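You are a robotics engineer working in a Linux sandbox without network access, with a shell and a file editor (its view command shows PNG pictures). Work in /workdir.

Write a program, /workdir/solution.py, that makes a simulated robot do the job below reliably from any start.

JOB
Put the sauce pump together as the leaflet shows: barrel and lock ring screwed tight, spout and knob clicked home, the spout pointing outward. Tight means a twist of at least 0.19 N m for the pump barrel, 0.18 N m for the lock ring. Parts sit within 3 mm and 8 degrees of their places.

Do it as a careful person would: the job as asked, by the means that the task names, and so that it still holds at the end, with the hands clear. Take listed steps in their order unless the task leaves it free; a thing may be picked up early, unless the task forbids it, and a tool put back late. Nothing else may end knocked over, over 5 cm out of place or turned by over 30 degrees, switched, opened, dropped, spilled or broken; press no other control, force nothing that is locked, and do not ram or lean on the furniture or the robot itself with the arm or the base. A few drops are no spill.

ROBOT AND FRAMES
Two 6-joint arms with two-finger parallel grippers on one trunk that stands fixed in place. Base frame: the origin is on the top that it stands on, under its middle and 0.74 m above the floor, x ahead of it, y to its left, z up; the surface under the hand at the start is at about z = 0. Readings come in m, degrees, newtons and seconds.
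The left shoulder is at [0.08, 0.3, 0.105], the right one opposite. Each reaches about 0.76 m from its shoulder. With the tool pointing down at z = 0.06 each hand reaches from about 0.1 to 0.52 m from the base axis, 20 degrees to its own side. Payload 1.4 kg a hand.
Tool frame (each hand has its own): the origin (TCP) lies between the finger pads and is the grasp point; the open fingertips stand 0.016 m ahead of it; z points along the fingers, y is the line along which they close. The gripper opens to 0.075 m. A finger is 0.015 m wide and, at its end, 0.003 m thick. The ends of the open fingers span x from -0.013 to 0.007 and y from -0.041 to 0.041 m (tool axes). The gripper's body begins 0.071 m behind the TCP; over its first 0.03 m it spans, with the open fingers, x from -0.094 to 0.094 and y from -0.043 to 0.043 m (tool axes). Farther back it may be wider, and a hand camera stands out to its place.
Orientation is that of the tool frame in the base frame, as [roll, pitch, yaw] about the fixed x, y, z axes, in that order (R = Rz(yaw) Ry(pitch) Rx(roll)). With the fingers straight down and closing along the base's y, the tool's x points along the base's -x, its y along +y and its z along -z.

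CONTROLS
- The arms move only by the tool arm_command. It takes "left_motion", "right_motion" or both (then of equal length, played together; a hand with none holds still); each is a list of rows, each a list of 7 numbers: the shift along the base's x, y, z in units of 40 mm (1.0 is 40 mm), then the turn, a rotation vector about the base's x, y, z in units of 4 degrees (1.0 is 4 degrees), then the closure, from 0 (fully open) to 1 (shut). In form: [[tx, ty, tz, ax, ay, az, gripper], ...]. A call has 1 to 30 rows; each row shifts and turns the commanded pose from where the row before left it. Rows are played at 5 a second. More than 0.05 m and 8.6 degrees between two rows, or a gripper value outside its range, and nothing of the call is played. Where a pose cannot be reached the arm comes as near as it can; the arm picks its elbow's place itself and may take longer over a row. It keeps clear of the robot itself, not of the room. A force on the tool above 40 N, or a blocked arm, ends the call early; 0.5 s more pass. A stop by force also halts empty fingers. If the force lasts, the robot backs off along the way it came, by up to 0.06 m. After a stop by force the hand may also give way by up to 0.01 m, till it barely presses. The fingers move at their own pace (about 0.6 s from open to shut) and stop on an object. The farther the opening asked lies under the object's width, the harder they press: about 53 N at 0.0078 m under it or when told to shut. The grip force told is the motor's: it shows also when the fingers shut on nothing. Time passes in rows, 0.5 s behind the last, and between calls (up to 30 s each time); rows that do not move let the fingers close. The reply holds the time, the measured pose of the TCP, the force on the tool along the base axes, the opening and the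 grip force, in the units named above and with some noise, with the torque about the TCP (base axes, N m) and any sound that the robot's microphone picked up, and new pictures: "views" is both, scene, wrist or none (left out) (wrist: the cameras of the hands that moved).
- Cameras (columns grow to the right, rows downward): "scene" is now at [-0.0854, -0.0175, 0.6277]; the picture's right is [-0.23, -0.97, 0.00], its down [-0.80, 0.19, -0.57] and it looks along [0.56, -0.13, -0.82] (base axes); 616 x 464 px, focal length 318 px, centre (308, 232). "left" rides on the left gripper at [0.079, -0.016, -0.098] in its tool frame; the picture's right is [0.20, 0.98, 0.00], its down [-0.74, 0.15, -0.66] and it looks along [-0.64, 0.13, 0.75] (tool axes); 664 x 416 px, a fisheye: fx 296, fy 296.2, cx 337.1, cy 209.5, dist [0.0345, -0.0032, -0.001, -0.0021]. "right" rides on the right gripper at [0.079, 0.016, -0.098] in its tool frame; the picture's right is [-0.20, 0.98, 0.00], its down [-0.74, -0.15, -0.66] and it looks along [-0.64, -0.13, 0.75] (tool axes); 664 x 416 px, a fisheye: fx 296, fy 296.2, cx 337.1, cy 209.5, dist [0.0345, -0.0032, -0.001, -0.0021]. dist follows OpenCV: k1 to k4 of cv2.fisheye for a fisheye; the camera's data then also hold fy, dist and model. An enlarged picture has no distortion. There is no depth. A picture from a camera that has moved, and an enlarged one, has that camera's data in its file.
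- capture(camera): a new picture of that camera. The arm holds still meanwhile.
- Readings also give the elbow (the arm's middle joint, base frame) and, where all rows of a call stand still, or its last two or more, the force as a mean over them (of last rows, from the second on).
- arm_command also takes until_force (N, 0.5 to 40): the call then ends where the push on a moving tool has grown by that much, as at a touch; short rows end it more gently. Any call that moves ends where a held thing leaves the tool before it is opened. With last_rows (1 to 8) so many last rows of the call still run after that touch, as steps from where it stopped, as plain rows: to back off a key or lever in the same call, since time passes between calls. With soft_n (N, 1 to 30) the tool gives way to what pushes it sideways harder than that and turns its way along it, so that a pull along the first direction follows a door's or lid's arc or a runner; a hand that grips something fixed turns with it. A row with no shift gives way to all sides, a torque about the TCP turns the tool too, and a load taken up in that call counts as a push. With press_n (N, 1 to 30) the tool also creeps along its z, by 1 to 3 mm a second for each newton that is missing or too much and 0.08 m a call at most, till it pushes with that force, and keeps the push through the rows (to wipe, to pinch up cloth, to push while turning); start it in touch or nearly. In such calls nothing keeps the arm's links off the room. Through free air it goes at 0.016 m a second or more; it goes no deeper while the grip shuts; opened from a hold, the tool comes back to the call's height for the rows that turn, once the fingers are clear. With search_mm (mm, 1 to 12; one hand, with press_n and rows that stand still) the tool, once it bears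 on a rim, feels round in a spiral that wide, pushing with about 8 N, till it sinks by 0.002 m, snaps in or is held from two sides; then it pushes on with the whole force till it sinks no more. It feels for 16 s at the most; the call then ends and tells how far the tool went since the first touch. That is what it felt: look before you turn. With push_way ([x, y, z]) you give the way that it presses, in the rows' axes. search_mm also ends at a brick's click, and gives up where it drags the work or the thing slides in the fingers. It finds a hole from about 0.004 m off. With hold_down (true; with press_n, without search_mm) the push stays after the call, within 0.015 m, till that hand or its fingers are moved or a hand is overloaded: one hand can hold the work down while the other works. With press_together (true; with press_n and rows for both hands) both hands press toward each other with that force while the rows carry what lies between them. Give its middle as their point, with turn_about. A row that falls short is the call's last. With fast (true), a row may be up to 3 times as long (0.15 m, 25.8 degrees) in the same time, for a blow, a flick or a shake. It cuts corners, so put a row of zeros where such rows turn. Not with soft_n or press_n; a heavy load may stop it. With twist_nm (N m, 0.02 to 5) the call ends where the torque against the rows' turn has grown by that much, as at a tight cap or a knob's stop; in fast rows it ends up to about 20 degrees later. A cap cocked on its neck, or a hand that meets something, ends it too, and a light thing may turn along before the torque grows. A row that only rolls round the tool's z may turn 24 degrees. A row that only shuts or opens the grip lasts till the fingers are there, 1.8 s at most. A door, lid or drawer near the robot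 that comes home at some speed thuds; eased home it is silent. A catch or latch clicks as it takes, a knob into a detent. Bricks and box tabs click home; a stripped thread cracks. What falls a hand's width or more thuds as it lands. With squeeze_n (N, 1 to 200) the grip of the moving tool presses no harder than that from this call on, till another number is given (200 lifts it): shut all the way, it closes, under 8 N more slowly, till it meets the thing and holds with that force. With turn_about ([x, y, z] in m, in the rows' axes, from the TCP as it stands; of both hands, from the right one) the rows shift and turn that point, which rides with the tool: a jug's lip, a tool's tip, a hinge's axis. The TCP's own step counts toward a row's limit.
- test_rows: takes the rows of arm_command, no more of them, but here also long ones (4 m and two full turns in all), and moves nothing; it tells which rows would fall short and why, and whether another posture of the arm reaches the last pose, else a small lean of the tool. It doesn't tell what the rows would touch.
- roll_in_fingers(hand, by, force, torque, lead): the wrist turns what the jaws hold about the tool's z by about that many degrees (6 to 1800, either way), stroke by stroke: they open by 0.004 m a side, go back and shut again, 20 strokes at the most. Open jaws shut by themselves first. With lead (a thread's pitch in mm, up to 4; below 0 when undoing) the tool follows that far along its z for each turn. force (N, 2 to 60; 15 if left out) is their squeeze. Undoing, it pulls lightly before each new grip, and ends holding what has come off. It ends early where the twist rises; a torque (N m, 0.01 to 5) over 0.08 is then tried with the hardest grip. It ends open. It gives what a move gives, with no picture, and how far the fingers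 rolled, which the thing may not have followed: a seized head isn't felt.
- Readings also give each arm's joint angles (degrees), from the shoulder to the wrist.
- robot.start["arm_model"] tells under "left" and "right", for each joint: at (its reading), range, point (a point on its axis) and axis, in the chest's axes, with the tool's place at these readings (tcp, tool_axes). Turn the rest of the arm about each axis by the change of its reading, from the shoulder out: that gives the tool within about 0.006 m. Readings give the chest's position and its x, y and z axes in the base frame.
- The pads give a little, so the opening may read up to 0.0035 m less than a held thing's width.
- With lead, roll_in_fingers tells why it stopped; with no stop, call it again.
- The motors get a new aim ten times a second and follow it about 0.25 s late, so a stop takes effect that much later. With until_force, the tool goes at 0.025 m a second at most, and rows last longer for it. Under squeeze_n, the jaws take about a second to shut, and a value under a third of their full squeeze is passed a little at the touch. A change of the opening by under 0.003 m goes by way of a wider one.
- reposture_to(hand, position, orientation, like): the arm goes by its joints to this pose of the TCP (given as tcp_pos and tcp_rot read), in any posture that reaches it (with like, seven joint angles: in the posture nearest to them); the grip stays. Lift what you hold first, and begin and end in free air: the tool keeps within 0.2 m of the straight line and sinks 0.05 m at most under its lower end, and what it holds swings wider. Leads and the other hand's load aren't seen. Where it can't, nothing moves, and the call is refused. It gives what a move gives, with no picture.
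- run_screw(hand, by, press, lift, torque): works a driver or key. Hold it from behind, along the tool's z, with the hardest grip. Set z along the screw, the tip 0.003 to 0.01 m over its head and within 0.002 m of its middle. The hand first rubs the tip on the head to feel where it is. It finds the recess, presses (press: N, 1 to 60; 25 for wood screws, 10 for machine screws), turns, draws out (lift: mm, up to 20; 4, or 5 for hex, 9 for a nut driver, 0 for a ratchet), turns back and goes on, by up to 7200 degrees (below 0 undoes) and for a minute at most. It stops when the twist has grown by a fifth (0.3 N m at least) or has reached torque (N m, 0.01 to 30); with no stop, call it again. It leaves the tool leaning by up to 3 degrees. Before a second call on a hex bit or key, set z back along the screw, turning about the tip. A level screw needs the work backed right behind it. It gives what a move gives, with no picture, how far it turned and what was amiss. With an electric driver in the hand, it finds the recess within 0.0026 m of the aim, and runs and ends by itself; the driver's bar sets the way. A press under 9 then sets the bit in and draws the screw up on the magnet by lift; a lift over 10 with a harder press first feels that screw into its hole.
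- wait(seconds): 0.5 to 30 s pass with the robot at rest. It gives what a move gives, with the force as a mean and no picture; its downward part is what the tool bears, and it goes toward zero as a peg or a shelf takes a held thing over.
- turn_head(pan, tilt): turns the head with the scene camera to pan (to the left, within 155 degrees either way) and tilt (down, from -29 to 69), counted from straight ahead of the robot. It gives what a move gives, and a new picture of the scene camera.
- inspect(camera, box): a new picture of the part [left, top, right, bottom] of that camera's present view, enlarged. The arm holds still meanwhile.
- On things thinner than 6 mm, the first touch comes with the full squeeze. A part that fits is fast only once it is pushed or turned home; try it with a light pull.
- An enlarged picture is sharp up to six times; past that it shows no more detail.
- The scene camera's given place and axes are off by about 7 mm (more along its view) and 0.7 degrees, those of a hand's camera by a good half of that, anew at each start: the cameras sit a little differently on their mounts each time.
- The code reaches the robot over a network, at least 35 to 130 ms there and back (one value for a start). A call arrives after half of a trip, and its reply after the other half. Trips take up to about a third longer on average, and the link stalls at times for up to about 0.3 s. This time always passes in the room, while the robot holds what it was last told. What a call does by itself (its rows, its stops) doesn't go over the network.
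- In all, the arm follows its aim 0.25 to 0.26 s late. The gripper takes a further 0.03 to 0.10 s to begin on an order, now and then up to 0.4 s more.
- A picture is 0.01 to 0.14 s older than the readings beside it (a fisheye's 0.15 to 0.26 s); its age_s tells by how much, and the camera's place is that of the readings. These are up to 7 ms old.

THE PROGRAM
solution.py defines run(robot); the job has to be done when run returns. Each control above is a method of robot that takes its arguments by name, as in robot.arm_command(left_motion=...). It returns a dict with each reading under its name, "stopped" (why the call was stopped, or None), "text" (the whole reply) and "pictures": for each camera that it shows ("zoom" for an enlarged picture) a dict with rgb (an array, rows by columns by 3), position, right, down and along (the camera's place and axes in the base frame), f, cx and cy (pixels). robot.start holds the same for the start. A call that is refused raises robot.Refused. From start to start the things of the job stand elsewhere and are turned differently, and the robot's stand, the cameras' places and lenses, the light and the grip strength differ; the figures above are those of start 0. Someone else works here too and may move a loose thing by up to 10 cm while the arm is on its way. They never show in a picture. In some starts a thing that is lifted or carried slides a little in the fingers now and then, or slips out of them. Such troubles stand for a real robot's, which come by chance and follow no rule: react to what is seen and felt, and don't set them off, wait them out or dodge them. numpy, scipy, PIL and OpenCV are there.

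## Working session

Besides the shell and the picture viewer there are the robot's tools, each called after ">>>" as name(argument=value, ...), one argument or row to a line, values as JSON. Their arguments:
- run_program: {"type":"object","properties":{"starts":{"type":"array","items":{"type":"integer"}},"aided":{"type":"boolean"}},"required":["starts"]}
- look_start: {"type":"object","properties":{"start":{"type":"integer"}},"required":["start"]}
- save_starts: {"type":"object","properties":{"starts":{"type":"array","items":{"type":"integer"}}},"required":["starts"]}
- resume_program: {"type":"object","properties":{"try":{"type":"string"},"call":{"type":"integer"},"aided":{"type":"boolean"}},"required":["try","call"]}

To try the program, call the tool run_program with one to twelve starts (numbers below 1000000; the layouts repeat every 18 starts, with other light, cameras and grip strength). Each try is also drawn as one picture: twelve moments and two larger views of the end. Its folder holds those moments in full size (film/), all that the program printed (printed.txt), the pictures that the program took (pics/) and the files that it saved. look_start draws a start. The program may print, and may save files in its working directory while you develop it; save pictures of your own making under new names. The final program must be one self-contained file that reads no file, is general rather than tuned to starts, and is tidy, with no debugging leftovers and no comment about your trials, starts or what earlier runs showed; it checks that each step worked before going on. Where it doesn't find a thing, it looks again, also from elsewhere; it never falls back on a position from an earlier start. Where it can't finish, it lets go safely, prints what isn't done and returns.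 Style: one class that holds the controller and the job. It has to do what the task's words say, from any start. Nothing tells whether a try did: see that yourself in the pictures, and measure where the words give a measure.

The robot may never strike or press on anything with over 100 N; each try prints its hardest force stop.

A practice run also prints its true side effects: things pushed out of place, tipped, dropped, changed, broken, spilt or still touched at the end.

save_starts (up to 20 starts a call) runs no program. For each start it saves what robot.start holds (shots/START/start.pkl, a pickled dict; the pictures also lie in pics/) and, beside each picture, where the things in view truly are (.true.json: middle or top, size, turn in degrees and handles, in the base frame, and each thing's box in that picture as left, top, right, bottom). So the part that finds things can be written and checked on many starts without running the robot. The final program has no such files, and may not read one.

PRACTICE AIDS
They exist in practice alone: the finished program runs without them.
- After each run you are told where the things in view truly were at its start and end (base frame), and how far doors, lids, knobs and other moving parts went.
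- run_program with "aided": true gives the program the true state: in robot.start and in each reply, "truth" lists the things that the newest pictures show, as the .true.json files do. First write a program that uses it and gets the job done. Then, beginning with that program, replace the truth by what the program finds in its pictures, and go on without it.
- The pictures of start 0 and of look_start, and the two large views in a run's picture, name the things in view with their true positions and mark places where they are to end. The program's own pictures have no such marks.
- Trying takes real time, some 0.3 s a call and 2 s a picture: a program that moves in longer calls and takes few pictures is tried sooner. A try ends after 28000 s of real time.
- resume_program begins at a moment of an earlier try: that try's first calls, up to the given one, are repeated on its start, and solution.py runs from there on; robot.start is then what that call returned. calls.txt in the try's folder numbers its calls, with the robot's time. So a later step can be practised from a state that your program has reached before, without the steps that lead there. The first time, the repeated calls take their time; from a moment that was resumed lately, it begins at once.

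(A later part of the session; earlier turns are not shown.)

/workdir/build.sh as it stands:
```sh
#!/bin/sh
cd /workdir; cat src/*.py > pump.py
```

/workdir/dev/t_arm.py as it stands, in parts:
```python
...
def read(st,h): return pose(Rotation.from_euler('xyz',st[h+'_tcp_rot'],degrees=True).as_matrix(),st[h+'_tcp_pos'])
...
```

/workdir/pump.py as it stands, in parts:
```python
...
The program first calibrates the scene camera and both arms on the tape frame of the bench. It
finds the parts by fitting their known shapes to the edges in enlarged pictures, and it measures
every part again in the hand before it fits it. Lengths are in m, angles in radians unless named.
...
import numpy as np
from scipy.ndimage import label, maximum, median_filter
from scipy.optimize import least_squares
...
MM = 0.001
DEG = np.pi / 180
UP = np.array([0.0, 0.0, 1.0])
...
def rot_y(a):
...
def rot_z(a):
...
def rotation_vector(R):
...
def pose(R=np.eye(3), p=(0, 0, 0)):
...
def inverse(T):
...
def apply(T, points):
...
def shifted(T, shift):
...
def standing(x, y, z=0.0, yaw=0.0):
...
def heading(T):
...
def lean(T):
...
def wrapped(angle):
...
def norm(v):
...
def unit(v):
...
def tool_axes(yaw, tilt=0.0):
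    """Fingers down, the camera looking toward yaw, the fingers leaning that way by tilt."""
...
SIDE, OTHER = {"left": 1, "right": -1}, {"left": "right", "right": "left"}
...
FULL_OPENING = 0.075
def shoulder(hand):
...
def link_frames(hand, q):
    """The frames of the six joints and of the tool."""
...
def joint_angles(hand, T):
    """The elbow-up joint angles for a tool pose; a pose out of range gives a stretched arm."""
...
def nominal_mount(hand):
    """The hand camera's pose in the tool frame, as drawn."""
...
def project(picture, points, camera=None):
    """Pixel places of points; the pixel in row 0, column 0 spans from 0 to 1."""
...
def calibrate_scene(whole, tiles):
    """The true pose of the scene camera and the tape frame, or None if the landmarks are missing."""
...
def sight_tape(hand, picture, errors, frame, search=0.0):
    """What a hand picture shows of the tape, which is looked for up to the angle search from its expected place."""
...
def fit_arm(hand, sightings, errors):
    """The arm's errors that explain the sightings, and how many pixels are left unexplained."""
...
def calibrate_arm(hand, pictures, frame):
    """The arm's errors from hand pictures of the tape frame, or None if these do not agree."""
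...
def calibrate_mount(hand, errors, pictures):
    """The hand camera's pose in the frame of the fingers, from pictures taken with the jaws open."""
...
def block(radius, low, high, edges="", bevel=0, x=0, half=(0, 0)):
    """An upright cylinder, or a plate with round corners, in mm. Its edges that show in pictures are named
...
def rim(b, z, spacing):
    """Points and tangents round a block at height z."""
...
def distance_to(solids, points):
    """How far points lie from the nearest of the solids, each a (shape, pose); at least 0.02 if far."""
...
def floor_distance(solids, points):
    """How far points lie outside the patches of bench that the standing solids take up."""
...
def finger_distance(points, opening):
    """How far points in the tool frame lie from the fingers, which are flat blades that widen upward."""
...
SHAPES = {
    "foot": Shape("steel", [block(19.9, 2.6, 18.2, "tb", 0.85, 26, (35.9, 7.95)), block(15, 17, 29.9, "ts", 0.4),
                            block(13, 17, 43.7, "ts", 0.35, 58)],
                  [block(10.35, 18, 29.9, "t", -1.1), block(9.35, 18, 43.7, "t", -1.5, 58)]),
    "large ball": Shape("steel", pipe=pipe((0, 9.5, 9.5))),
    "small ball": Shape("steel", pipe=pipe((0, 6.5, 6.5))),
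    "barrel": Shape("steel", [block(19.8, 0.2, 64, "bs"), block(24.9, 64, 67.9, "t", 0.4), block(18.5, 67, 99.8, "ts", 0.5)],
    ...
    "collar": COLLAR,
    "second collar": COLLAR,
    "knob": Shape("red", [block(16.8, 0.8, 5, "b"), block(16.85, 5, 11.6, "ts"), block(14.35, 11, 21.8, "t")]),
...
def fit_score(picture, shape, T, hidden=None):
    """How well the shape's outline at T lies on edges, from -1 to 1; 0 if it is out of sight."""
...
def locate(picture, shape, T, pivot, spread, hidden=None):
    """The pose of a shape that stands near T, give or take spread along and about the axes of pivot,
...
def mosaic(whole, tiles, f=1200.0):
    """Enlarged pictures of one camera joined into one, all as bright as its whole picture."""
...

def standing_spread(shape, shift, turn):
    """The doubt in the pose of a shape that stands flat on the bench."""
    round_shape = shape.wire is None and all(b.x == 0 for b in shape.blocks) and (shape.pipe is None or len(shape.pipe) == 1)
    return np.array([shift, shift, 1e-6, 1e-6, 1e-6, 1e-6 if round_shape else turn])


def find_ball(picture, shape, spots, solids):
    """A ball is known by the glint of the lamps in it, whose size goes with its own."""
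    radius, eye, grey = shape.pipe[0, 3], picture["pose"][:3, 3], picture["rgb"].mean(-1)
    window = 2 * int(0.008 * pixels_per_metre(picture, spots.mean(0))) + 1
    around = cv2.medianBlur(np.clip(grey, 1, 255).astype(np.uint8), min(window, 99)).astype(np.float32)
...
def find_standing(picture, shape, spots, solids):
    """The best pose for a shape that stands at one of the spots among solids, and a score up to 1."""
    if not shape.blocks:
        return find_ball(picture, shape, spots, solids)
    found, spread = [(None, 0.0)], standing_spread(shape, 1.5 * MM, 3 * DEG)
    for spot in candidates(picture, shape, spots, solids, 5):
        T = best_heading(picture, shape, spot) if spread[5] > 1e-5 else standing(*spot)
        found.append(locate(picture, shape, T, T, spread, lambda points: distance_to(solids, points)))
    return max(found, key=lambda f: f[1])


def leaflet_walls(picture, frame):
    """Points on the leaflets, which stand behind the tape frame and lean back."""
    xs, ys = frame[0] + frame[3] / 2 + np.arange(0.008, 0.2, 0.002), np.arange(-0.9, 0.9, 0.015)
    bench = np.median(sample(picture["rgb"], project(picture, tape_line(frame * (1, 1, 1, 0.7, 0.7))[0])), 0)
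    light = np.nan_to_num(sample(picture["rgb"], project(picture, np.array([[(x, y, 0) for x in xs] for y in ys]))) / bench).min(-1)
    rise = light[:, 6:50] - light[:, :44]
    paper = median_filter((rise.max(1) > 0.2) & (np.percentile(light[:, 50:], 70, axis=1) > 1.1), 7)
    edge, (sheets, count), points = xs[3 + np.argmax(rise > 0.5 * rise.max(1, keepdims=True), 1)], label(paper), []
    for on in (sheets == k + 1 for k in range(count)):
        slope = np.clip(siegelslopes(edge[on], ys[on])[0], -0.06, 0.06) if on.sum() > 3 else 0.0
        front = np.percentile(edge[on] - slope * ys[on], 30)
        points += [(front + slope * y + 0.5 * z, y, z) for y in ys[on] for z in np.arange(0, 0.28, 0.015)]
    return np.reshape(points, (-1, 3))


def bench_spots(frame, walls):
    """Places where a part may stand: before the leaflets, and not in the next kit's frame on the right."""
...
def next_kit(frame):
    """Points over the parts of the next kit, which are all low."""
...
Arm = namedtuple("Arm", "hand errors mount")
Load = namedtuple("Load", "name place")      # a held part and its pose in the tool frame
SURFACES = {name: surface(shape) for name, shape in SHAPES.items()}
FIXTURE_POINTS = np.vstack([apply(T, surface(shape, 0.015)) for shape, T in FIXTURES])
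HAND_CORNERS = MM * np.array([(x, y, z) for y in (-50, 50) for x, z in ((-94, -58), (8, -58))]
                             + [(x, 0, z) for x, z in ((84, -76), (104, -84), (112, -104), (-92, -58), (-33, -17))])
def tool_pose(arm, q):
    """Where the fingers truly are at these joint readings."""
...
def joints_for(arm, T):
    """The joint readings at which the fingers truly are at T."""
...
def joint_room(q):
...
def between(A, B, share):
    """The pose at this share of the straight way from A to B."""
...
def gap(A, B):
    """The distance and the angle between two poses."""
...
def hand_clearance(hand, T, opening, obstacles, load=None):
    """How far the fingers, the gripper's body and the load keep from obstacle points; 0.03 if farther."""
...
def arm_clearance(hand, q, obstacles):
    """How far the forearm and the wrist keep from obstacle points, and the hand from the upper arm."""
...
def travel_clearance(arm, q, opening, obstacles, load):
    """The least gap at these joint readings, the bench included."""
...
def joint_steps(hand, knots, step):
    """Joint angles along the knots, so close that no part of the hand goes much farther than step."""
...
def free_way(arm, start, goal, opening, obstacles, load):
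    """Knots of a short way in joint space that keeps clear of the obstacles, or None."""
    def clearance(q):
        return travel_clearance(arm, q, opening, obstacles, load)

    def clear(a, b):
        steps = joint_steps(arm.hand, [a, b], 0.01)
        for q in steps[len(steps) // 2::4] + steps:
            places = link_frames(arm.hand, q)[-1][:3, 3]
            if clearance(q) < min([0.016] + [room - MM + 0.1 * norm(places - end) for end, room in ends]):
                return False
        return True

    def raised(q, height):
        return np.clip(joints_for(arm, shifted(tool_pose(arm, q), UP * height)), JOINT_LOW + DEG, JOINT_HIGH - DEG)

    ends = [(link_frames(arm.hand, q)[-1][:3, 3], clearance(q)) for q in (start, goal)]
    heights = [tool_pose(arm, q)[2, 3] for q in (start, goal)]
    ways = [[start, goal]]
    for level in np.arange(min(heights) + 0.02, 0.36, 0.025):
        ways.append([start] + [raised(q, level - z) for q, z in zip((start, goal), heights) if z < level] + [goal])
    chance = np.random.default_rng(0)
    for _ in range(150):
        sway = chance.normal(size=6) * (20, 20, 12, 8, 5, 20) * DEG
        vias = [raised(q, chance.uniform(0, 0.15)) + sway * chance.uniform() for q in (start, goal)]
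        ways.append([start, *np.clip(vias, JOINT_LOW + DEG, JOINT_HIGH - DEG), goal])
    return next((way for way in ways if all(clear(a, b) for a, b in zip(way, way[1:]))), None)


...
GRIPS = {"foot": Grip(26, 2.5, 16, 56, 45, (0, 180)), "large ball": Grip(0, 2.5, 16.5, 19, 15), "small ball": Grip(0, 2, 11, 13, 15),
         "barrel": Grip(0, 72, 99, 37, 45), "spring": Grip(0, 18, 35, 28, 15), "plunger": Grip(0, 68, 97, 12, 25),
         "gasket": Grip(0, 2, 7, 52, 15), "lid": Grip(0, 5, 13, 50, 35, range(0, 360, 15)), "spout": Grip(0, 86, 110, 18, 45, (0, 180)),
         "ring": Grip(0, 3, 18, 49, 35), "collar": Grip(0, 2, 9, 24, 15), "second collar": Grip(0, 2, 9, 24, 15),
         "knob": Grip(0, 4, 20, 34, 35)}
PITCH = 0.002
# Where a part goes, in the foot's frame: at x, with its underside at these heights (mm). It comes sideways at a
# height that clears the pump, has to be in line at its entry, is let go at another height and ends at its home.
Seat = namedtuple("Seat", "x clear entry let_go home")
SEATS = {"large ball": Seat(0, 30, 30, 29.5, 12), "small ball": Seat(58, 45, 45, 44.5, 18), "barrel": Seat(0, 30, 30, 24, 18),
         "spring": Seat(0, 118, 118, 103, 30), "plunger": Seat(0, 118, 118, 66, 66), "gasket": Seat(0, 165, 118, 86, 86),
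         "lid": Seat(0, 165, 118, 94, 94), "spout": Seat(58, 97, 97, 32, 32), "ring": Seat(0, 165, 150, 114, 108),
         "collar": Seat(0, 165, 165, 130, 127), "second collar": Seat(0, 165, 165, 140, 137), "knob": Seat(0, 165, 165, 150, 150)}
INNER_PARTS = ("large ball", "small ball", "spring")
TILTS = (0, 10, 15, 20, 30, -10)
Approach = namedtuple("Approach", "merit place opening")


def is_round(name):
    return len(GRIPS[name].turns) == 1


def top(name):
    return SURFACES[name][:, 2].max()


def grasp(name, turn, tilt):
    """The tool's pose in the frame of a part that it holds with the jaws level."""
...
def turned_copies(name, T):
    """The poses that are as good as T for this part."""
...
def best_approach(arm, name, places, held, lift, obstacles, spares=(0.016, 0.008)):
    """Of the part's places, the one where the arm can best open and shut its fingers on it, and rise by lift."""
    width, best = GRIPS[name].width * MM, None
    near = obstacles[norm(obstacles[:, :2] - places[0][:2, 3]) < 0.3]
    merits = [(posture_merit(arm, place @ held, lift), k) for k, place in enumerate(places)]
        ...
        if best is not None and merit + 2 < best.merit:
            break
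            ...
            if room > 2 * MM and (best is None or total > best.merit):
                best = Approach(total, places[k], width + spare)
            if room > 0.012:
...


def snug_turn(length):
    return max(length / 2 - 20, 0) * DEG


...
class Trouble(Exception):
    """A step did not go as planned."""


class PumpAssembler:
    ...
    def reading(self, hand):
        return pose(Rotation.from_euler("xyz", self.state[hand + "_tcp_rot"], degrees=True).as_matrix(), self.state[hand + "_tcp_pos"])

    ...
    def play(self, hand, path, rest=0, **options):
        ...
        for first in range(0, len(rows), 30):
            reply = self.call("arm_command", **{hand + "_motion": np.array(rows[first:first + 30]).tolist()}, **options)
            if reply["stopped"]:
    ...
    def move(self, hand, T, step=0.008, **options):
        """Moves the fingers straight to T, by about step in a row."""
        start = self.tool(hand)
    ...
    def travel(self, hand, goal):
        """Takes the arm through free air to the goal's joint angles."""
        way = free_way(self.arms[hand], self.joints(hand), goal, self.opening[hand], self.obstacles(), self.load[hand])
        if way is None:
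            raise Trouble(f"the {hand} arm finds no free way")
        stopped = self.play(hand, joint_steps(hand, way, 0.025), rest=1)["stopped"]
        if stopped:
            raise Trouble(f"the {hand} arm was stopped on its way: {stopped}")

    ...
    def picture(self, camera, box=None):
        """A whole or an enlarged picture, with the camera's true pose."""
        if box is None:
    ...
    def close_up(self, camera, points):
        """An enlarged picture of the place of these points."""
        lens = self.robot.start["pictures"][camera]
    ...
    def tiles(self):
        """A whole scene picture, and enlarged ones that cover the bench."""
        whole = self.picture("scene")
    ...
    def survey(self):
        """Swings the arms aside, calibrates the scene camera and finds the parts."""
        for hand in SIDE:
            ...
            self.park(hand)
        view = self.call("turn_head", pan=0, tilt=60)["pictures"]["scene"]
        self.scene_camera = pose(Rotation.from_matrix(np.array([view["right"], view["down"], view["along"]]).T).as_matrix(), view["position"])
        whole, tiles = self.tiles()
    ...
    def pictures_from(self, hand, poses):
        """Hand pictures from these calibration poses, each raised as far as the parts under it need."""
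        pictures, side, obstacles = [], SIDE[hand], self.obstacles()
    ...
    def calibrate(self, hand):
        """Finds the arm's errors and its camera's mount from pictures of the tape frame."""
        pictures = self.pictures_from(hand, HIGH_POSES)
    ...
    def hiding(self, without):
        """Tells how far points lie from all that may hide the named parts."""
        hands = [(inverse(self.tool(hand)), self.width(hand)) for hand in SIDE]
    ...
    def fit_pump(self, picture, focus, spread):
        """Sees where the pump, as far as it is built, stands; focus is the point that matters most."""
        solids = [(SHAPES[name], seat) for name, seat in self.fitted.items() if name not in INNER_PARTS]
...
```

```bash
cd /workdir && mkdir -p old && cp -r src old/src_ctx5 && python3 - <<'E'
import re
p='src/10_geometry.py';s=open(p).read()
s=s.replace("from scipy.ndimage import label, maximum, median_filter","from scipy.ndimage import binary_closing, label, maximum, median_filter")
open(p,'w').write(s)

p='src/40_vision.py';s=open(p).read()
s=s.replace("""    edge, (sheets, count), points = xs[3 + np.argmax(rise > 0.5 * rise.max(1, keepdims=True), 1)], label(paper), []
    for on in (sheets == k + 1 for k in range(count)):
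        slope = np.clip(siegelslopes(edge[on], ys[on])[0], -0.06, 0.06) if on.sum() > 3 else 0.0
        front = np.percentile(edge[on] - slope * ys[on], 30)
        points += [(front + slope * y + 0.5 * z, y, z) for y in ys[on] for z in np.arange(0, 0.28, 0.015)]
""","""    edge, points = xs[3 + np.argmax(rise > 0.5 * rise.max(1, keepdims=True), 1)], []
    sheets, count = label(paper | binary_closing(paper, np.ones(8)))
    for sheet in (sheets == k + 1 for k in range(count)):
        on = sheet & paper
        slope = np.clip(siegelslopes(edge[on], ys[on])[0], -0.06, 0.06) if on.sum() > 3 else 0.0
        front = np.percentile(edge[on] - slope * ys[on], 30)
        points += [(front + slope * y + 0.5 * z, y, z) for y in ys[sheet] for z in np.arange(0, 0.28, 0.015)]
""")
s=s.replace('''def standing_spread(shape, shift, turn):
    """The doubt in the pose of a shape that stands flat on the bench."""
    round_shape = shape.wire is None and all(b.x == 0 for b in shape.blocks) and (shape.pipe is None or len(shape.pipe) == 1)
    return np.array([shift, shift, 1e-6, 1e-6, 1e-6, 1e-6 if round_shape else turn])
''','''def standing_spread(shape, shift, turn):
    """The doubt in the pose of a shape that stands flat on the bench; a spring's turn is hard to tell."""
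    round_shape = all(b.x == 0 for b in shape.blocks) and (shape.pipe is None or len(shape.pipe) == 1)
    return np.array([shift, shift, 0, 0, 0, 25 * DEG if shape.wire is not None else 0 if round_shape else turn])


def shaded(eye, points, blockers, radius):
    """Which points on the bench are hidden from the eye by balls of this radius round the blockers."""
    return cKDTree(unit(blockers - eye)).query(unit(points - eye))[0] < radius / norm(blockers - eye).mean()
''')
s=s.replace("if spread[5] > 1e-5 else","if spread[5] else")
open(p,'w').write(s)

p='src/50_planning.py';s=open(p).read()
s=s.replace('''Load = namedtuple("Load", "name place")      # a held part and its pose in the tool frame
''','''SAFE_LEVEL = 0.13
''')
s=s.replace('''    """Knots of a short way in joint space that keeps clear of the obstacles, or None."""''','''    """Knots of a way in joint space that keeps clear of the obstacles, or None. An empty hand goes above all
    loose parts if it can, since they may be moved; a load goes low, since it may fall."""''')
s=s.replace('''    ways = [[start, goal]]
    for level in np.arange(min(heights) + 0.02, 0.36, 0.025):
        ways.append([start] + [raised(q, level - z) for q, z in zip((start, goal), heights) if z < level] + [goal])
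''','''    levels = sorted(min(heights) + np.arange(0, 0.35, 0.025), key=lambda level: load is None and level < SAFE_LEVEL)
    ways = [[start, *(raised(q, level - z) for q, z in zip((start, goal), heights) if z < level), goal] for level in levels]
''')
a=s.index('PITCH = 0.002');b=s.index('def is_round')
s=s[:a]+'''PITCH = 0.002
# Where a part goes, in the order of the leaflet and in the foot's frame: at x, with its underside at these heights
# (mm). It comes sideways at a height that clears the pump, has to be in line at its entry, is let go at another height
# and ends at its home. It is pushed on with a force (N), or drops the last of the way if that is 0.
Seat = namedtuple("Seat", "x clear entry let_go home force")
SEATS = {"large ball": Seat(0, 30, 30, 29.5, 12, 0), "small ball": Seat(58, 45, 45, 44.5, 18, 0),
         "barrel": Seat(0, 30, 30, 24, 18, 7), "spring": Seat(0, 118, 118, 103, 30, 0), "plunger": Seat(0, 118, 118, 66, 66, 6),
         "gasket": Seat(0, 165, 118, 86, 86, 6), "lid": Seat(0, 165, 118, 94, 94, 6), "spout": Seat(58, 97, 97, 32, 32, 8),
         "ring": Seat(0, 165, 150, 114, 108, 6), "collar": Seat(0, 165, 165, 130, 127, 0),
         "second collar": Seat(0, 165, 165, 140, 137, 0), "knob": Seat(0, 165, 165, 155, 155, 8)}
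INNER_PARTS, SCREWED_PARTS, SNAPPED_PARTS = ("large ball", "small ball", "spring"), ("barrel", "ring"), ("spout", "knob")
# How far a fitted part may sit off its place, along and about its own axes.
PLAY = {"plunger": (0.2 * MM, 0.2 * MM, 0.2 * MM, DEG, DEG, 0), "lid": (0.3 * MM, 0.3 * MM, 0.2 * MM, 0.2 * DEG, 0.2 * DEG, 2 * DEG),
        "spout": (0.2 * MM, 0.2 * MM, 0.2 * MM, 0.3 * DEG, 0.3 * DEG, 2 * DEG)}
TILTS = (0, 10, 15, 20, 30, -10)
Way = namedtuple("Way", "hand turn tilt")
Approach = namedtuple("Approach", "merit place tool opening lift")
Load = namedtuple("Load", "name place source")      # a held part, its pose in the tool frame, the approach that took it


'''+s[b:]
s=s.replace("best = Approach(total, places[k], width + spare)","best = Approach(total, places[k], T, width + spare, lift)")
s=s[:s.index('def snug_turn')]+'''def best_way(takes, puts):
    """The way of holding a part that suits both sets of approaches best, or None."""
    return max((way for way in takes if way in puts), default=None,
               key=lambda way: takes[way].merit + puts[way].merit - abs(way.tilt) / 20)


def pick_lift(name):
    """How far the fingers rise from their grip to be clear of the part."""
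    return top(name) - GRIPS[name].low * MM + 0.015


def seat_lift(name):
    return max((SEATS[name].clear - SEATS[name].let_go + 10) * MM, pick_lift(name))


def in_line(name, height):
    """The pose, in the foot's frame, of a part in line with its seat at this height in mm."""
    return standing(SEATS[name].x * MM, 0, height * MM)


def built_before(name):
    """Points on the pump, in the foot's frame, as it stands when this part's turn has come."""
    earlier = list(SEATS)[:list(SEATS).index(name)]
    return np.vstack([SURFACES["foot"]] + [apply(in_line(part, SEATS[part].home), SURFACES[part]) for part in earlier])


TOWERS = {name: cKDTree(points[points[:, 2] > 0.05, :2]) for name in SEATS for points in [built_before(name)]}
SITES = [standing(x, y, 0, yaw * DEG) for x, y, yaw
         in product(np.arange(0.16, 0.29, 0.02), np.arange(-0.06, 0.07, 0.02), (-110, -90, -70, 70, 90, 110))]


def hinders(name, T, site):
    """Whether a loose part is too near to this site for the work there, or to be taken when its turn has come."""
    local = inverse(site) @ T
    room = floor_distance([(SHAPES["foot"], np.eye(4))], apply(local, SURFACES[name][::3])).min()
    return room < (0.06 if top(name) > 0.05 else 0.02) or (name in TOWERS and TOWERS[name].query(local[:2, 3])[0] < 0.065)


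def awkwardness(site):
    """0 for the site at which both arms work best, and about 1 at the edge of those that will do."""
    return max(abs(site[0, 3] - 0.22) / 0.06, abs(site[1, 3]) / 0.06, abs(abs(heading(site)) - 90 * DEG) / (20 * DEG))
'''
open(p,'w').write(s)
E
cat > src/60_controller.py <<'E'


# ---------------------------------------------------------------- the controller and the job

PARKED = {hand: np.array([105 * side, 8, 68, 80, 0, 0]) * DEG for hand, side in SIDE.items()}
SEARCH_ORDER = ("lid", "stand", "spout", "barrel", "foot", "plunger", "gasket", "knob", "ring", "collar", "second collar",
                "spring", "large ball", "small ball")
# Poses for calibrating a hand: reach, swing toward the middle, roll, tilt (degrees) and height.
HIGH_POSES = ((0.17, 0, 35, 25, 0.2), (0.2, 10, 0, 15, 0.17), (0.2, 25, 60, 0, 0.165), (0.3, 25, 70, 15, 0.18),
              (0.33, 20, 100, 25, 0.22), (0.4, 45, 60, 25, 0.19), (0.32, 50, 0, 15, 0.18), (0.27, 65, 0, 30, 0.24),
              (0.36, 65, -95, 25, 0.2), (0.33, 70, -60, 10, 0.17), (0.2, 50, -50, 5, 0.17), (0.13, 45, -20, 10, 0.165))
LOW_POSES = ((0.15, 30, 0, 0, 0.06), (0.2, 0, 70, 10, 0.06), (0.36, 5, 90, 0, 0.06), (0.46, 25, 90, 20, 0.06),
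             (0.3, 35, -30, 20, 0.06), (0.45, 55, 20, 15, 0.06), (0.33, 68, 0, 0, 0.06), (0.33, 68, -70, 0, 0.1),
             (0.2, 70, -80, 0, 0.06))
DOWN = [0.0, 0.0, -1.0]
TRIES = 5


def plain(name, score):
    """Whether this fit_score is proof of the part."""
    return score > (0.32 if name == "spring" else 0.45)


class Trouble(Exception):
    """A step did not go as planned."""


class PumpAssembler:
    def __init__(self, robot):
        self.robot, self.state, self.sounds = robot, robot.start, ""
        self.arms = {hand: Arm(hand, np.zeros(24), nominal_mount(hand)) for hand in SIDE}
        self.opening = {hand: FULL_OPENING for hand in SIDE}
        self.load = {hand: None for hand in SIDE}
        self.jitter = {}                # how far each hand's mean place lies from the one last read
        self.free_level = {}            # for a hand that has gone down to a part, the height at which it is free again
        self.parts = {}                 # the poses of the parts that no hand holds
        self.fitted = {}                # the poses of the pump's parts in the foot's frame
        self.site = None                # the foot's pose where the pump is built
        self.scene_camera = self.frame = self.spots = None
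        self.surroundings = FIXTURE_POINTS
        self.chance = np.random.default_rng(0)

    # ------------------------------------------------------------ readings and motion

    def call(self, name, **arguments):
        try:
            reply = getattr(self.robot, name)(**arguments)
        except self.robot.Refused as refusal:
            raise Trouble(f"{name} was refused: {refusal}") from refusal
        self.state = reply if "clock" in reply else self.state
        self.sounds += str(reply.get("heard") or "")
        return reply

    def reading(self, hand):
        return pose(Rotation.from_euler("xyz", self.state[hand + "_tcp_rot"], degrees=True).as_matrix(), self.state[hand + "_tcp_pos"])

    def joints(self, hand):
        return joint_angles(hand, self.reading(hand))

    def tool(self, hand):
        return tool_pose(self.arms[hand], self.joints(hand))

    def width(self, hand):
        return self.state[hand + "_width"]

    def play(self, hand, path, rest=0, **options):
        """Takes the arm through a list of joint angles, one to a row, holds it for rest rows, and tells what stopped it."""
        poses = [shifted(self.reading(hand), self.jitter.pop(hand, 0) if path else 0)] + [link_frames(hand, q)[-1] for q in path]
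        closure = float(np.clip(1 - self.opening[hand] / FULL_OPENING, 0, 1))
        rows = [[*(B - A)[:3, 3] / 0.04, *rotation_vector(B[:3, :3] @ A[:3, :3].T) / (4 * DEG), closure]
                for A, B in zip(poses, poses[1:])] + [[0.0] * 6 + [closure]] * rest
        for first in range(0, len(rows), 30):
            stopped = self.call("arm_command", **{hand + "_motion": np.array(rows[first:first + 30]).tolist()}, **options)["stopped"]
            if self.load[hand] and self.width(hand) < (GRIPS[self.load[hand].name].width - 7) * MM:
                name, self.load[hand] = self.load[hand].name, None
                raise Trouble(f"the {name} slipped out of the fingers")
            if stopped:
                return stopped
        return None

    def move(self, hand, T, step=0.008, **options):
        """Moves the fingers straight to T, by about step in a row."""
        start = shifted(self.tool(hand), self.jitter.get(hand, 0))
        shift, turn = gap(start, T)
        count = int(max(shift / step, turn / (4 * DEG))) + 1
        return self.play(hand, [joints_for(self.arms[hand], between(start, T, (k + 1) / count)) for k in range(count)], **options)

    def settle(self, hand, T, within=0.3 * MM):
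        """Moves straight to T and corrects what the joints' friction leaves. Each move ends a little off by chance,
        so each further miss is corrected by a smaller share."""
        rounds = 0
        for _ in range(6):
            stopped = self.move(hand, T, 0.005, until_force=15)
            miss = (T - self.tool(hand))[:3, 3]
            rounds = 1 if stopped or norm(miss) > 2 * MM else rounds + 1
            self.jitter[hand] = miss * (1 - 1 / rounds)
            if rounds == 3 or rounds == 2 and norm(miss) < within:
                return
        if norm(miss) > 3 * MM:
            raise Trouble(f"something is in the way of the {hand} hand")

    def obstacles(self, without=()):
        return np.vstack([self.surroundings] + [apply(T, SURFACES[name]) for name, T in self.parts.items() if name not in without])

    def travel(self, hand, goal):
        """Takes the arm through free air to the goal's joint angles."""
        way = free_way(self.arms[hand], self.joints(hand), goal, self.opening[hand], self.obstacles(), self.load[hand])
        if way is None:
            raise Trouble(f"the {hand} arm finds no free way")
        self.free_level.pop(hand, None)
        stopped = self.play(hand, joint_steps(hand, way, 0.025), rest=1)
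        if stopped:
            raise Trouble(f"the {hand} arm was stopped on its way: {stopped}")

    def hover(self, hand, T):
        """Takes one hand through free air to T, from where it may go down, with the other arm out of the way."""
        self.park(OTHER[hand])
        self.travel(hand, joints_for(self.arms[hand], T))
        self.free_level[hand] = T[2, 3]

    def withdraw(self, hand):
        """Rises straight up to where the hand is free."""
        T = self.tool(hand)
        if self.free_level.get(hand, 0) > T[2, 3] + 2 * MM:
            self.move(hand, shifted(T, UP * (self.free_level[hand] - T[2, 3])), rest=1)

    def park(self, hand):
        if np.abs(self.joints(hand) - PARKED[hand]).max() > 3 * DEG:
            self.travel(hand, PARKED[hand])

    def set_opening(self, hand, opening, **options):
        self.opening[hand] = min(opening, FULL_OPENING)
        self.play(hand, [], rest=1, **options)

    # ------------------------------------------------------------ seeing

    def camera(self, name):
        return self.scene_camera if name == "scene" else self.tool(name) @ self.arms[name].mount

    def picture(self, camera, box=None):
        """A whole or an enlarged picture, with the camera's true pose."""
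        if box is None:
            picture = self.call("capture", camera=camera)["pictures"][camera]
        else:
            picture = self.call("inspect", camera=camera, box=[int(round(side)) for side in box])["pictures"]["zoom"]
        picture = dict(picture, rgb=np.asarray(picture["rgb"], np.float32), pose=self.camera(camera))
        if camera != "scene":
            picture["joints"] = self.joints(camera)
        return picture

    def close_up(self, camera, points):
        """An enlarged picture of the place of these points."""
        lens = self.robot.start["pictures"][camera]
        size = np.array(np.shape(lens["rgb"])[1::-1])
        pixels = project(lens, points, self.camera(camera))
        half = np.clip(0.55 * np.ptp(pixels, axis=0) + 8, size / 12, size / 2)
        middle = np.clip((pixels.max(0) + pixels.min(0)) / 2, half, size - half)
        return self.picture(camera, (*(middle - half), *(middle + half)))

    def tiles(self):
        """A whole scene picture, and enlarged ones that cover the bench."""
        whole = self.picture("scene")
        centre, size = np.array([whole["cx"], whole["cy"]]), np.array(whole["rgb"].shape[1::-1])
        half = size * whole["f"] / 2400
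        middles = [np.clip(centre + whole["f"] * np.array([u, v]), half, size - half)
                   for v in (-0.31, 0.03, 0.37) for u in (-0.69, -0.23, 0.23, 0.69)]
        return whole, [self.picture("scene", (*(middle - half), *(middle + half))) for middle in middles]

    def solids(self, without=()):
        return [(SHAPES[name], T) for name, T in self.parts.items() if name not in without]

    def hiding(self, without):
        """Tells how far points lie from all that may hide the named parts."""
        hands = [(inverse(self.tool(hand)), self.width(hand)) for hand in SIDE]
        solids = self.solids(without) + [(SHAPES[load.name], self.held(hand))
                                         for hand, load in self.load.items() if load and load.name not in without]

        def hidden(points):
            fingers = [finger_distance(apply(back, points), width) - MM for back, width in hands]
            return np.minimum.reduce(fingers + [distance_to(solids, points)])

        return hidden

    def fit(self, picture, name, T, spread, pivot=None):
        """The pose of a part near T and its fit_score."""
        return locate(picture, SHAPES[name], T, T if pivot is None else pivot, spread, self.hiding([name]))

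    def measure(self, hand, name, T):
        """The pose of a part that should stand at T, from a hand's picture; None if it is not there."""
        picture = self.close_up(hand, apply(T, SURFACES[name]))
        T, score = self.fit(picture, name, T, standing_spread(SHAPES[name], 1.5 * MM, 1.5 * DEG))
        return T if plain(name, score + 0.08) else None

    def pump_points(self):
        return np.vstack([apply(self.parts[name], SURFACES[name]) for name in self.fitted])

    def place_pump(self, T):
        self.parts.update({name: T @ seat for name, seat in self.fitted.items()})

    def fit_pump(self, picture, focus, spread):
        """Sees where the pump, as far as it is built, stands; focus is the point that matters most."""
        solids = [(SHAPES[name], seat) for name, seat in self.fitted.items() if name not in INNER_PARTS]
        T, score = locate(picture, solids, self.site, pose(p=focus), spread, self.hiding(self.fitted))
        if score < 0.35:
            raise Trouble("the pump is not where it was")
        self.place_pump(T)

    def see_pump(self):
        """Measures the pump with the scene camera, and gives the picture."""
        for hand in SIDE:
            self.park(hand)
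        picture = self.close_up("scene", self.pump_points())
        self.fit_pump(picture, self.site[:3, 3], (3 * MM, 3 * MM, 0, 0, 0, 3 * DEG))
        self.site = self.parts["foot"]
        for name in (name for name in PLAY if name in self.fitted):
            T, score = self.fit(picture, name, self.site @ in_line(name, SEATS[name].home), PLAY[name])
            if plain(name, score):
                self.parts[name], self.fitted[name] = T, inverse(self.site) @ T
        return picture

    # ------------------------------------------------------------ calibrating and finding

    def survey(self):
        """Swings the arms aside, calibrates the scene camera and finds the parts."""
        for hand in SIDE:
            if self.tool(hand)[2, 3] < 0.18 and abs(self.joints(hand)[0]) < 45 * DEG:
                self.move(hand, pose(tool_axes(0, 20 * DEG), self.tool(hand)[:3, 3] + (-0.03, 0, 0.09)), 0.025)
            self.park(hand)
        for pan, tilt in ((0, 60), (4, 63), (-4, 58)):
            view = self.call("turn_head", pan=pan, tilt=tilt)["pictures"]["scene"]
            axes = Rotation.from_matrix(np.array([view["right"], view["down"], view["along"]]).T)
            self.scene_camera = pose(axes.as_matrix(), view["position"])
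            whole, tiles = self.tiles()
            calibration = calibrate_scene(whole, tiles)
            if calibration is not None:
                break
        else:
            raise Trouble("the tape frame and the arms' base plates are not seen")
        self.scene_camera, self.frame = calibration
        whole["pose"] = self.scene_camera
        walls = leaflet_walls(whole, self.frame)
        self.spots = bench_spots(self.frame, walls)
        self.surroundings = np.vstack([FIXTURE_POINTS, walls, next_kit(self.frame)])
        self.take_stock(mosaic(whole, tiles))

    def behind_arms(self, points):
        """Which points the arms hide from the scene camera."""
        bones = [apply(self.tool(hand), HAND_CORNERS * 0.8) for hand in SIDE]
        for hand in SIDE:
            joints = [frame[:3, 3] for frame in link_frames(hand, self.joints(hand))]
            bones += [np.linspace(a, b, 12) for a, b in zip(joints, joints[1:])]
        return shaded(self.scene_camera[:3, 3], points, np.vstack(bones), 0.045)

    def unseen(self, points, without=()):
        """Which points on the bench the scene camera cannot see."""
        return self.behind_arms(points) | shaded(self.scene_camera[:3, 3], points, self.obstacles(without), 0.008)

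    def find(self, picture, name, spots):
        """Looks for a loose part at these spots of a picture, and tells whether it is there."""
        if name == "spout":
            T = self.parts["stand"] @ pose(rot_y(2 * DEG), (-MM, 0, 4 * MM)) if "stand" in self.parts else None
            T, score = (T, 0) if T is None else self.fit(picture, name, T, (0.7 * MM, 0.7 * MM, 0.3 * MM, 0.01, 0.01, 0.1))
        else:
            T, score = find_standing(picture, SHAPES[name], spots, self.solids([name]))
        if plain(name, score):
            self.parts[name] = T
        return plain(name, score)

    def take_stock(self, picture):
        """Finds the loose parts in a scene picture. One that is not found is forgotten unless its place is hidden."""
        spots = self.spots[~self.behind_arms(self.spots)]
        for name in (name for name in SEARCH_ORDER if name not in self.fitted):
            if not self.find(picture, name, spots) and name in self.parts and not self.unseen(self.parts[name][:3, 3], [name]):
                del self.parts[name]

    def look_down(self, spot):
        """A hand's picture of the bench round a spot, or None if no arm gets there."""
        hand, obstacles = "left" if spot[1] > 0 else "right", self.obstacles()
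        arm, ahead = self.arms[hand], np.arctan2(*(spot - shoulder(hand))[1::-1])
        for tilt, swing in product((0, 15, 30, 45), self.chance.permutation((-80, -40, 0, 40, 80))):
            R = tool_axes(ahead + swing * DEG, tilt * DEG)
            T = pose(R, spot - 0.16 * R[:, 2])
            q = joints_for(arm, T)
            if joint_room(q) > 0 and travel_clearance(arm, q, FULL_OPENING, obstacles, None) > 0.02:
                self.set_opening(hand, FULL_OPENING)
                self.hover(hand, T)
                self.play(hand, [], rest=2)
                return self.close_up(hand, spot + rim(block(80, 0, 0), 0, 0.02)[0])
        return None

    def search(self, name):
        """Looks for a part with the hand cameras, first where the scene camera cannot see."""
        spots, middle = self.spots[::23], np.array([*self.frame[:2], 0])
        promise = (0.05 + self.unseen(spots)) * np.exp(-(norm(spots - middle) / 0.3) ** 2) * (floor_distance(self.solids(), spots) > 0)
        views = norm(spots[::13, None] - spots) < 0.065
        for _ in range(25):
            best = np.argmax(views @ promise)
            picture = self.look_down(spots[::13][best])
            if picture and self.find(picture, name, self.spots[norm(self.spots - spots[::13][best]) < 0.08]):
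                return
            promise[views[best]] *= 0.02 + 0.5 * shaded(picture["pose"][:3, 3], spots[views[best]], self.obstacles(), 0.008) if picture else 0
        raise Trouble(f"the {name} is nowhere to be seen")

    def pictures_from(self, hand, poses):
        """Hand pictures from these calibration poses, each raised as far as the parts under it need."""
        pictures, side, obstacles = [], SIDE[hand], self.obstacles()
        for reach, swing, roll, tilt, height in poses:
            R = tool_axes(-side * swing * DEG, tilt * DEG) @ rot_z(side * roll * DEG)
            T = pose(R, shoulder(hand) * (1, 1, 0) + rot_z(-side * swing * DEG) @ (reach, 0, height))
            for q in (joint_angles(hand, shifted(T, UP * rise)) for rise in (0, 0.02, 0.04, 0.06)):
                if joint_room(q) > 0 and travel_clearance(self.arms[hand], q, FULL_OPENING, obstacles, None) > 0.025:
                    self.travel(hand, q)
                    pictures.append(self.picture(hand))
                    break
        return pictures

    def calibrate(self, hand):
        """Finds the arm's errors and its camera's mount from pictures of the tape frame."""
        self.set_opening(hand, FULL_OPENING)
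        pictures = self.pictures_from(hand, HIGH_POSES)
        errors = calibrate_arm(hand, pictures, self.frame)
        if errors is None:
            raise Trouble(f"the {hand} hand's pictures of the tape frame do not agree")
        self.arms[hand] = Arm(hand, errors, calibrate_mount(hand, errors, pictures))
        pictures += self.pictures_from(hand, LOW_POSES)
        for _ in range(2):
            errors = fit_arm(hand, [sight_tape(hand, picture, errors, self.frame) for picture in pictures], errors)[0]
        self.arms[hand] = Arm(hand, errors, calibrate_mount(hand, errors, pictures))
        self.park(hand)
E
cat > src/70_handling.py <<'E'

    # ------------------------------------------------------------ taking and placing

    def approaches(self, name, T, lift, obstacles=None):
        """The best approach to a part at T for each way of holding it that has one."""
        obstacles, places = self.obstacles([name]) if obstacles is None else obstacles, turned_copies(name, T)
        ways = {Way(hand, turn, tilt): best_approach(self.arms[hand], name, places, grasp(name, turn, tilt), lift, obstacles)
                for hand, turn, tilt in product(SIDE, GRIPS[name].turns, TILTS)}
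        return {way: approach for way, approach in ways.items() if approach}

    def takes(self, name):
        """The approaches to a loose part, which is looked for if it has not been found."""
        if name not in self.parts:
            self.search(name)
        return self.approaches(name, self.parts[name], pick_lift(name))

    def held(self, hand):
        return self.tool(hand) @ self.load[hand].place

    def holding(self, hand, T, tool=None):
        """The tool's pose that puts the held part at T; a round part is turned as this tool pose, or the present one, has it."""
        name, place, _ = self.load[hand]
        if is_round(name):
            T = T @ standing(0, 0, 0, heading(inverse(T) @ (self.tool(hand) if tool is None else tool) @ place))
        return T @ inverse(place)

    def measure_load(self, hand, picture=None):
        """Sees how the part sits in the fingers, in which it may have slid."""
        name, tool = self.load[hand].name, self.tool(hand)
        picture = picture or self.close_up(hand, apply(self.held(hand), SURFACES[name]))
        near, far = (self.fit(picture, name, self.held(hand), spread, tool @ pose(p=(0, 0, 0.008))) for spread in
                     ((MM, 0.3 * MM, MM, 0.5 * DEG, 2 * DEG, 0.5 * DEG), (3 * MM, 0.3 * MM, 4 * MM, 0.5 * DEG, 8 * DEG, 0.5 * DEG)))
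        T, score = far if far[1] > near[1] + 0.05 else near
        if score > 0.25:
            self.load[hand] = self.load[hand]._replace(place=inverse(tool) @ T)

    def pick(self, hand, name, approach):
        """Looks at a part from above it, takes it and lifts it."""
        grip = GRIPS[name]
        self.set_opening(hand, approach.opening)
        self.hover(hand, shifted(approach.tool, UP * approach.lift))
        self.play(hand, [], rest=1)
        T = self.measure(hand, name, self.parts[name])
        if T is None:
            del self.parts[name]
            raise Trouble(f"the {name} is not where it was")
        self.parts[name] = T
        place = pose(approach.place[:3, :3], T[:3, 3]) if is_round(name) else T
        approach = approach._replace(place=place, tool=place @ inverse(approach.place) @ approach.tool)
        self.move(hand, shifted(approach.tool, UP * approach.lift))
        self.settle(hand, approach.tool, 0.8 * MM)
        self.set_opening(hand, 0, squeeze_n=grip.force)
        self.play(hand, [], rest=2)
        if not -5 * MM < self.width(hand) - grip.width * MM < 3 * MM:
            raise Trouble(f"the fingers missed the {name}")
        place = inverse(self.tool(hand)) @ self.parts.pop(name)
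        self.load[hand] = Load(name, shifted(place, (0, -apply(place, (grip.x * MM, 0, grip.low * MM))[1], 0)), approach)
        self.withdraw(hand)
        self.measure_load(hand)

    def hover_load(self, hand, approach):
        self.hover(hand, self.holding(hand, shifted(approach.place, UP * approach.lift), approach.tool))

    def release(self, hand, opening):
        self.parts[self.load[hand].name], self.load[hand] = self.held(hand), None
        self.set_opening(hand, opening)
        self.withdraw(hand)

    def set_down(self, hand, approach):
        """Stands the held part at a free place."""
        name = self.load[hand].name
        self.hover_load(hand, approach)
        self.play(hand, [], rest=1)
        self.measure_load(hand)
        self.settle(hand, self.holding(hand, shifted(approach.place, UP * 4 * MM)), MM)
        self.move(hand, self.holding(hand, shifted(approach.place, -UP * MM)), MM, until_force=8, rest=1)
        self.release(hand, approach.opening)
        self.parts[name] = pose(standing(0, 0, 0, heading(self.parts[name]))[:3, :3], approach.place[:3, 3])
        T = self.measure(hand, name, self.parts[name])
        if T is None:
            raise Trouble(f"the {name} does not stand where it was put")
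        self.parts[name] = T

    def free_places(self, name):
        """Standing poses with room round the part, out of the pump's way and in easy reach; the best first."""
        others, body = self.obstacles([name]), SURFACES[name][::5]
        low, tall = (cKDTree(others[others[:, 2] > z, :2]) for z in (-1, 0.05))
        best, found = np.array([0.3, 0.12 * np.sign(self.parts[name][1, 3])]), []
        for x, y, yaw in product(np.arange(0.12, 0.46, 0.03), np.arange(-0.36, 0.37, 0.03), range(0, 360, 360 if is_round(name) else 60)):
            T = standing(x, y, 0, yaw * DEG)
            points = apply(T, body)[:, :2]
            room, hand_room = low.query(points)[0].min(), (low if top(name) > 0.05 else tall).query(points)[0].min()
            if room > 0.02 and (name == "foot" or not hinders(name, T, self.site)):
                found.append((norm(T[:2, 3] - best) + 5 * max(0.03 - room, 0) + 4 * max(0.06 - hand_room, 0) + 0.05 * self.chance.uniform(), T))
        return [T for _, T in sorted(found, key=lambda entry: entry[0])[:50]]

    def set_aside(self, name, onward=None):
        """Carries a part to a free place; if the approaches to its next place are given, to one that suits them."""
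        takes = self.unblock(name)
        for place in self.free_places(name):
            puts = self.approaches(name, place, pick_lift(name))
            way = best_way(takes, puts)
            if way and (onward is None or best_way(puts, onward)):
                self.pick(way.hand, name, takes[way])
                return self.set_down(way.hand, puts[way])
        raise Trouble(f"there is no place to which the {name} can be moved")

    def unblock(self, name):
        """The approaches to a loose part, after neighbours that leave no room for the hand have been set aside."""
        for _ in range(3):
            takes = self.takes(name)
            if takes:
                return takes
            loose = [part for part in self.parts if part not in (name, "stand", "spout", *self.fitted)]
            loose.sort(key=lambda part: norm(apply(self.parts[part], SURFACES[part]) - self.parts[name][:3, 3] - UP * 0.05).min())
            neighbour = next((part for part in loose[:3] if self.takes(part)), None)
            if neighbour is not None:
                self.set_aside(neighbour)
        raise Trouble(f"no hand gets at the {name}")

    def fetch(self, name, target, lift):
        """Takes a part so that it can go to the target, by way of another place if need be; gives the hand and its approach."""
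        for _ in range(2):
            takes, puts = self.unblock(name), self.approaches(name, target, lift)
            way = best_way(takes, puts)
            if way:
                self.pick(way.hand, name, takes[way])
                return way.hand, puts[way]
            if not puts or name == "spout":
                break
            self.set_aside(name, puts)
        raise Trouble(f"no hand can bring the {name} to its place")
E
cat > src/80_fitting.py <<'E'

    # ------------------------------------------------------------ fitting and screwing

    def at_seat(self, name, height):
        return self.parts["foot"] @ in_line(name, height)

    def entrance(self, name):
        """Where a part is held just before it enters: over the lid's hole, the plunger's rod or else its seat."""
        T = self.at_seat(name, SEATS[name].entry + 3)
        if name == "spout":
            T[:2, 3] = apply(self.parts["lid"], (SEATS[name].x * MM, 0, 0))[:2]
        elif SEATS[name].entry >= SEATS["ring"].entry:
            T[:2, 3] = apply(self.parts["plunger"], UP * top("plunger"))[:2]
        return T

    def view_work(self, hand, focus):
        """A hand's picture of the pump round a point, and of what the hand holds."""
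        self.play(hand, [], rest=2)
        points = self.pump_points()
        load = [apply(self.held(hand), SURFACES[self.load[hand].name])] if self.load[hand] else []
        return self.close_up(hand, np.vstack([points[norm(points - focus) < 0.08], *load]))

    def align(self, hand, name):
        """Takes the held part to its entrance, guided by pictures that show both."""
        for _ in range(5):
            picture = self.view_work(hand, self.entrance(name)[:3, 3])
            self.measure_load(hand, picture)
            self.fit_pump(picture, self.entrance(name)[:3, 3], (MM, MM, 0.3 * MM, 0.1 * DEG, 0.1 * DEG, 0.3 * DEG))
            goal = self.holding(hand, self.entrance(name))
            shift, turn = gap(self.tool(hand), goal)
            self.settle(hand, goal)
            if shift < 2 * MM and turn < 2 * DEG:
                return
        raise Trouble(f"the {name} cannot be lined up with its seat")

    def lower(self, hand, name):
        """Lowers the held part from its entrance, feeling for the way in where it sticks; tells whether it has arrived."""
        def left():
            return (self.held(hand) - self.at_seat(name, seat.let_go))[2, 3]

        seat, self.sounds = SEATS[name], ""
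        beyond, force = 2 * MM * bool(seat.force), max(seat.force, 6)
        self.move(hand, self.holding(hand, shifted(self.at_seat(name, seat.let_go), -UP * beyond)), 1.5 * MM, until_force=force, rest=2)
        for _ in range(2):
            if left() > 2 * MM:
                self.play(hand, [], rest=2, press_n=5, search_mm=3, push_way=DOWN)
                self.move(hand, shifted(self.tool(hand), -UP * max(left() + beyond, 0)), 1.5 * MM, until_force=force, rest=2)
        if name in SNAPPED_PARTS and left() < 4 * MM and not self.sounds:
            self.play(hand, [], rest=10, press_n=18, push_way=DOWN)
        return left() < 2 * MM

    def insert(self, name):
        """Takes a part, lines it up with its seat and puts it in."""
        seat = SEATS[name]
        hand, put = self.fetch(name, self.at_seat(name, seat.let_go), seat_lift(name))
        self.hover_load(hand, put)
        for _ in range(3):
            self.align(hand, name)
            if self.lower(hand, name):
                self.release(hand, put.opening)
                self.fitted[name] = in_line(name, seat.let_go if name in SCREWED_PARTS else seat.home)
                self.place_pump(self.parts["foot"])
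                return
            self.move(hand, shifted(self.tool(hand), UP * (self.entrance(name) - self.held(hand))[2, 3]), 0.003)
        raise Trouble(f"the {name} does not go in")

    def turn(self, hand, axis, angle, step, **options):
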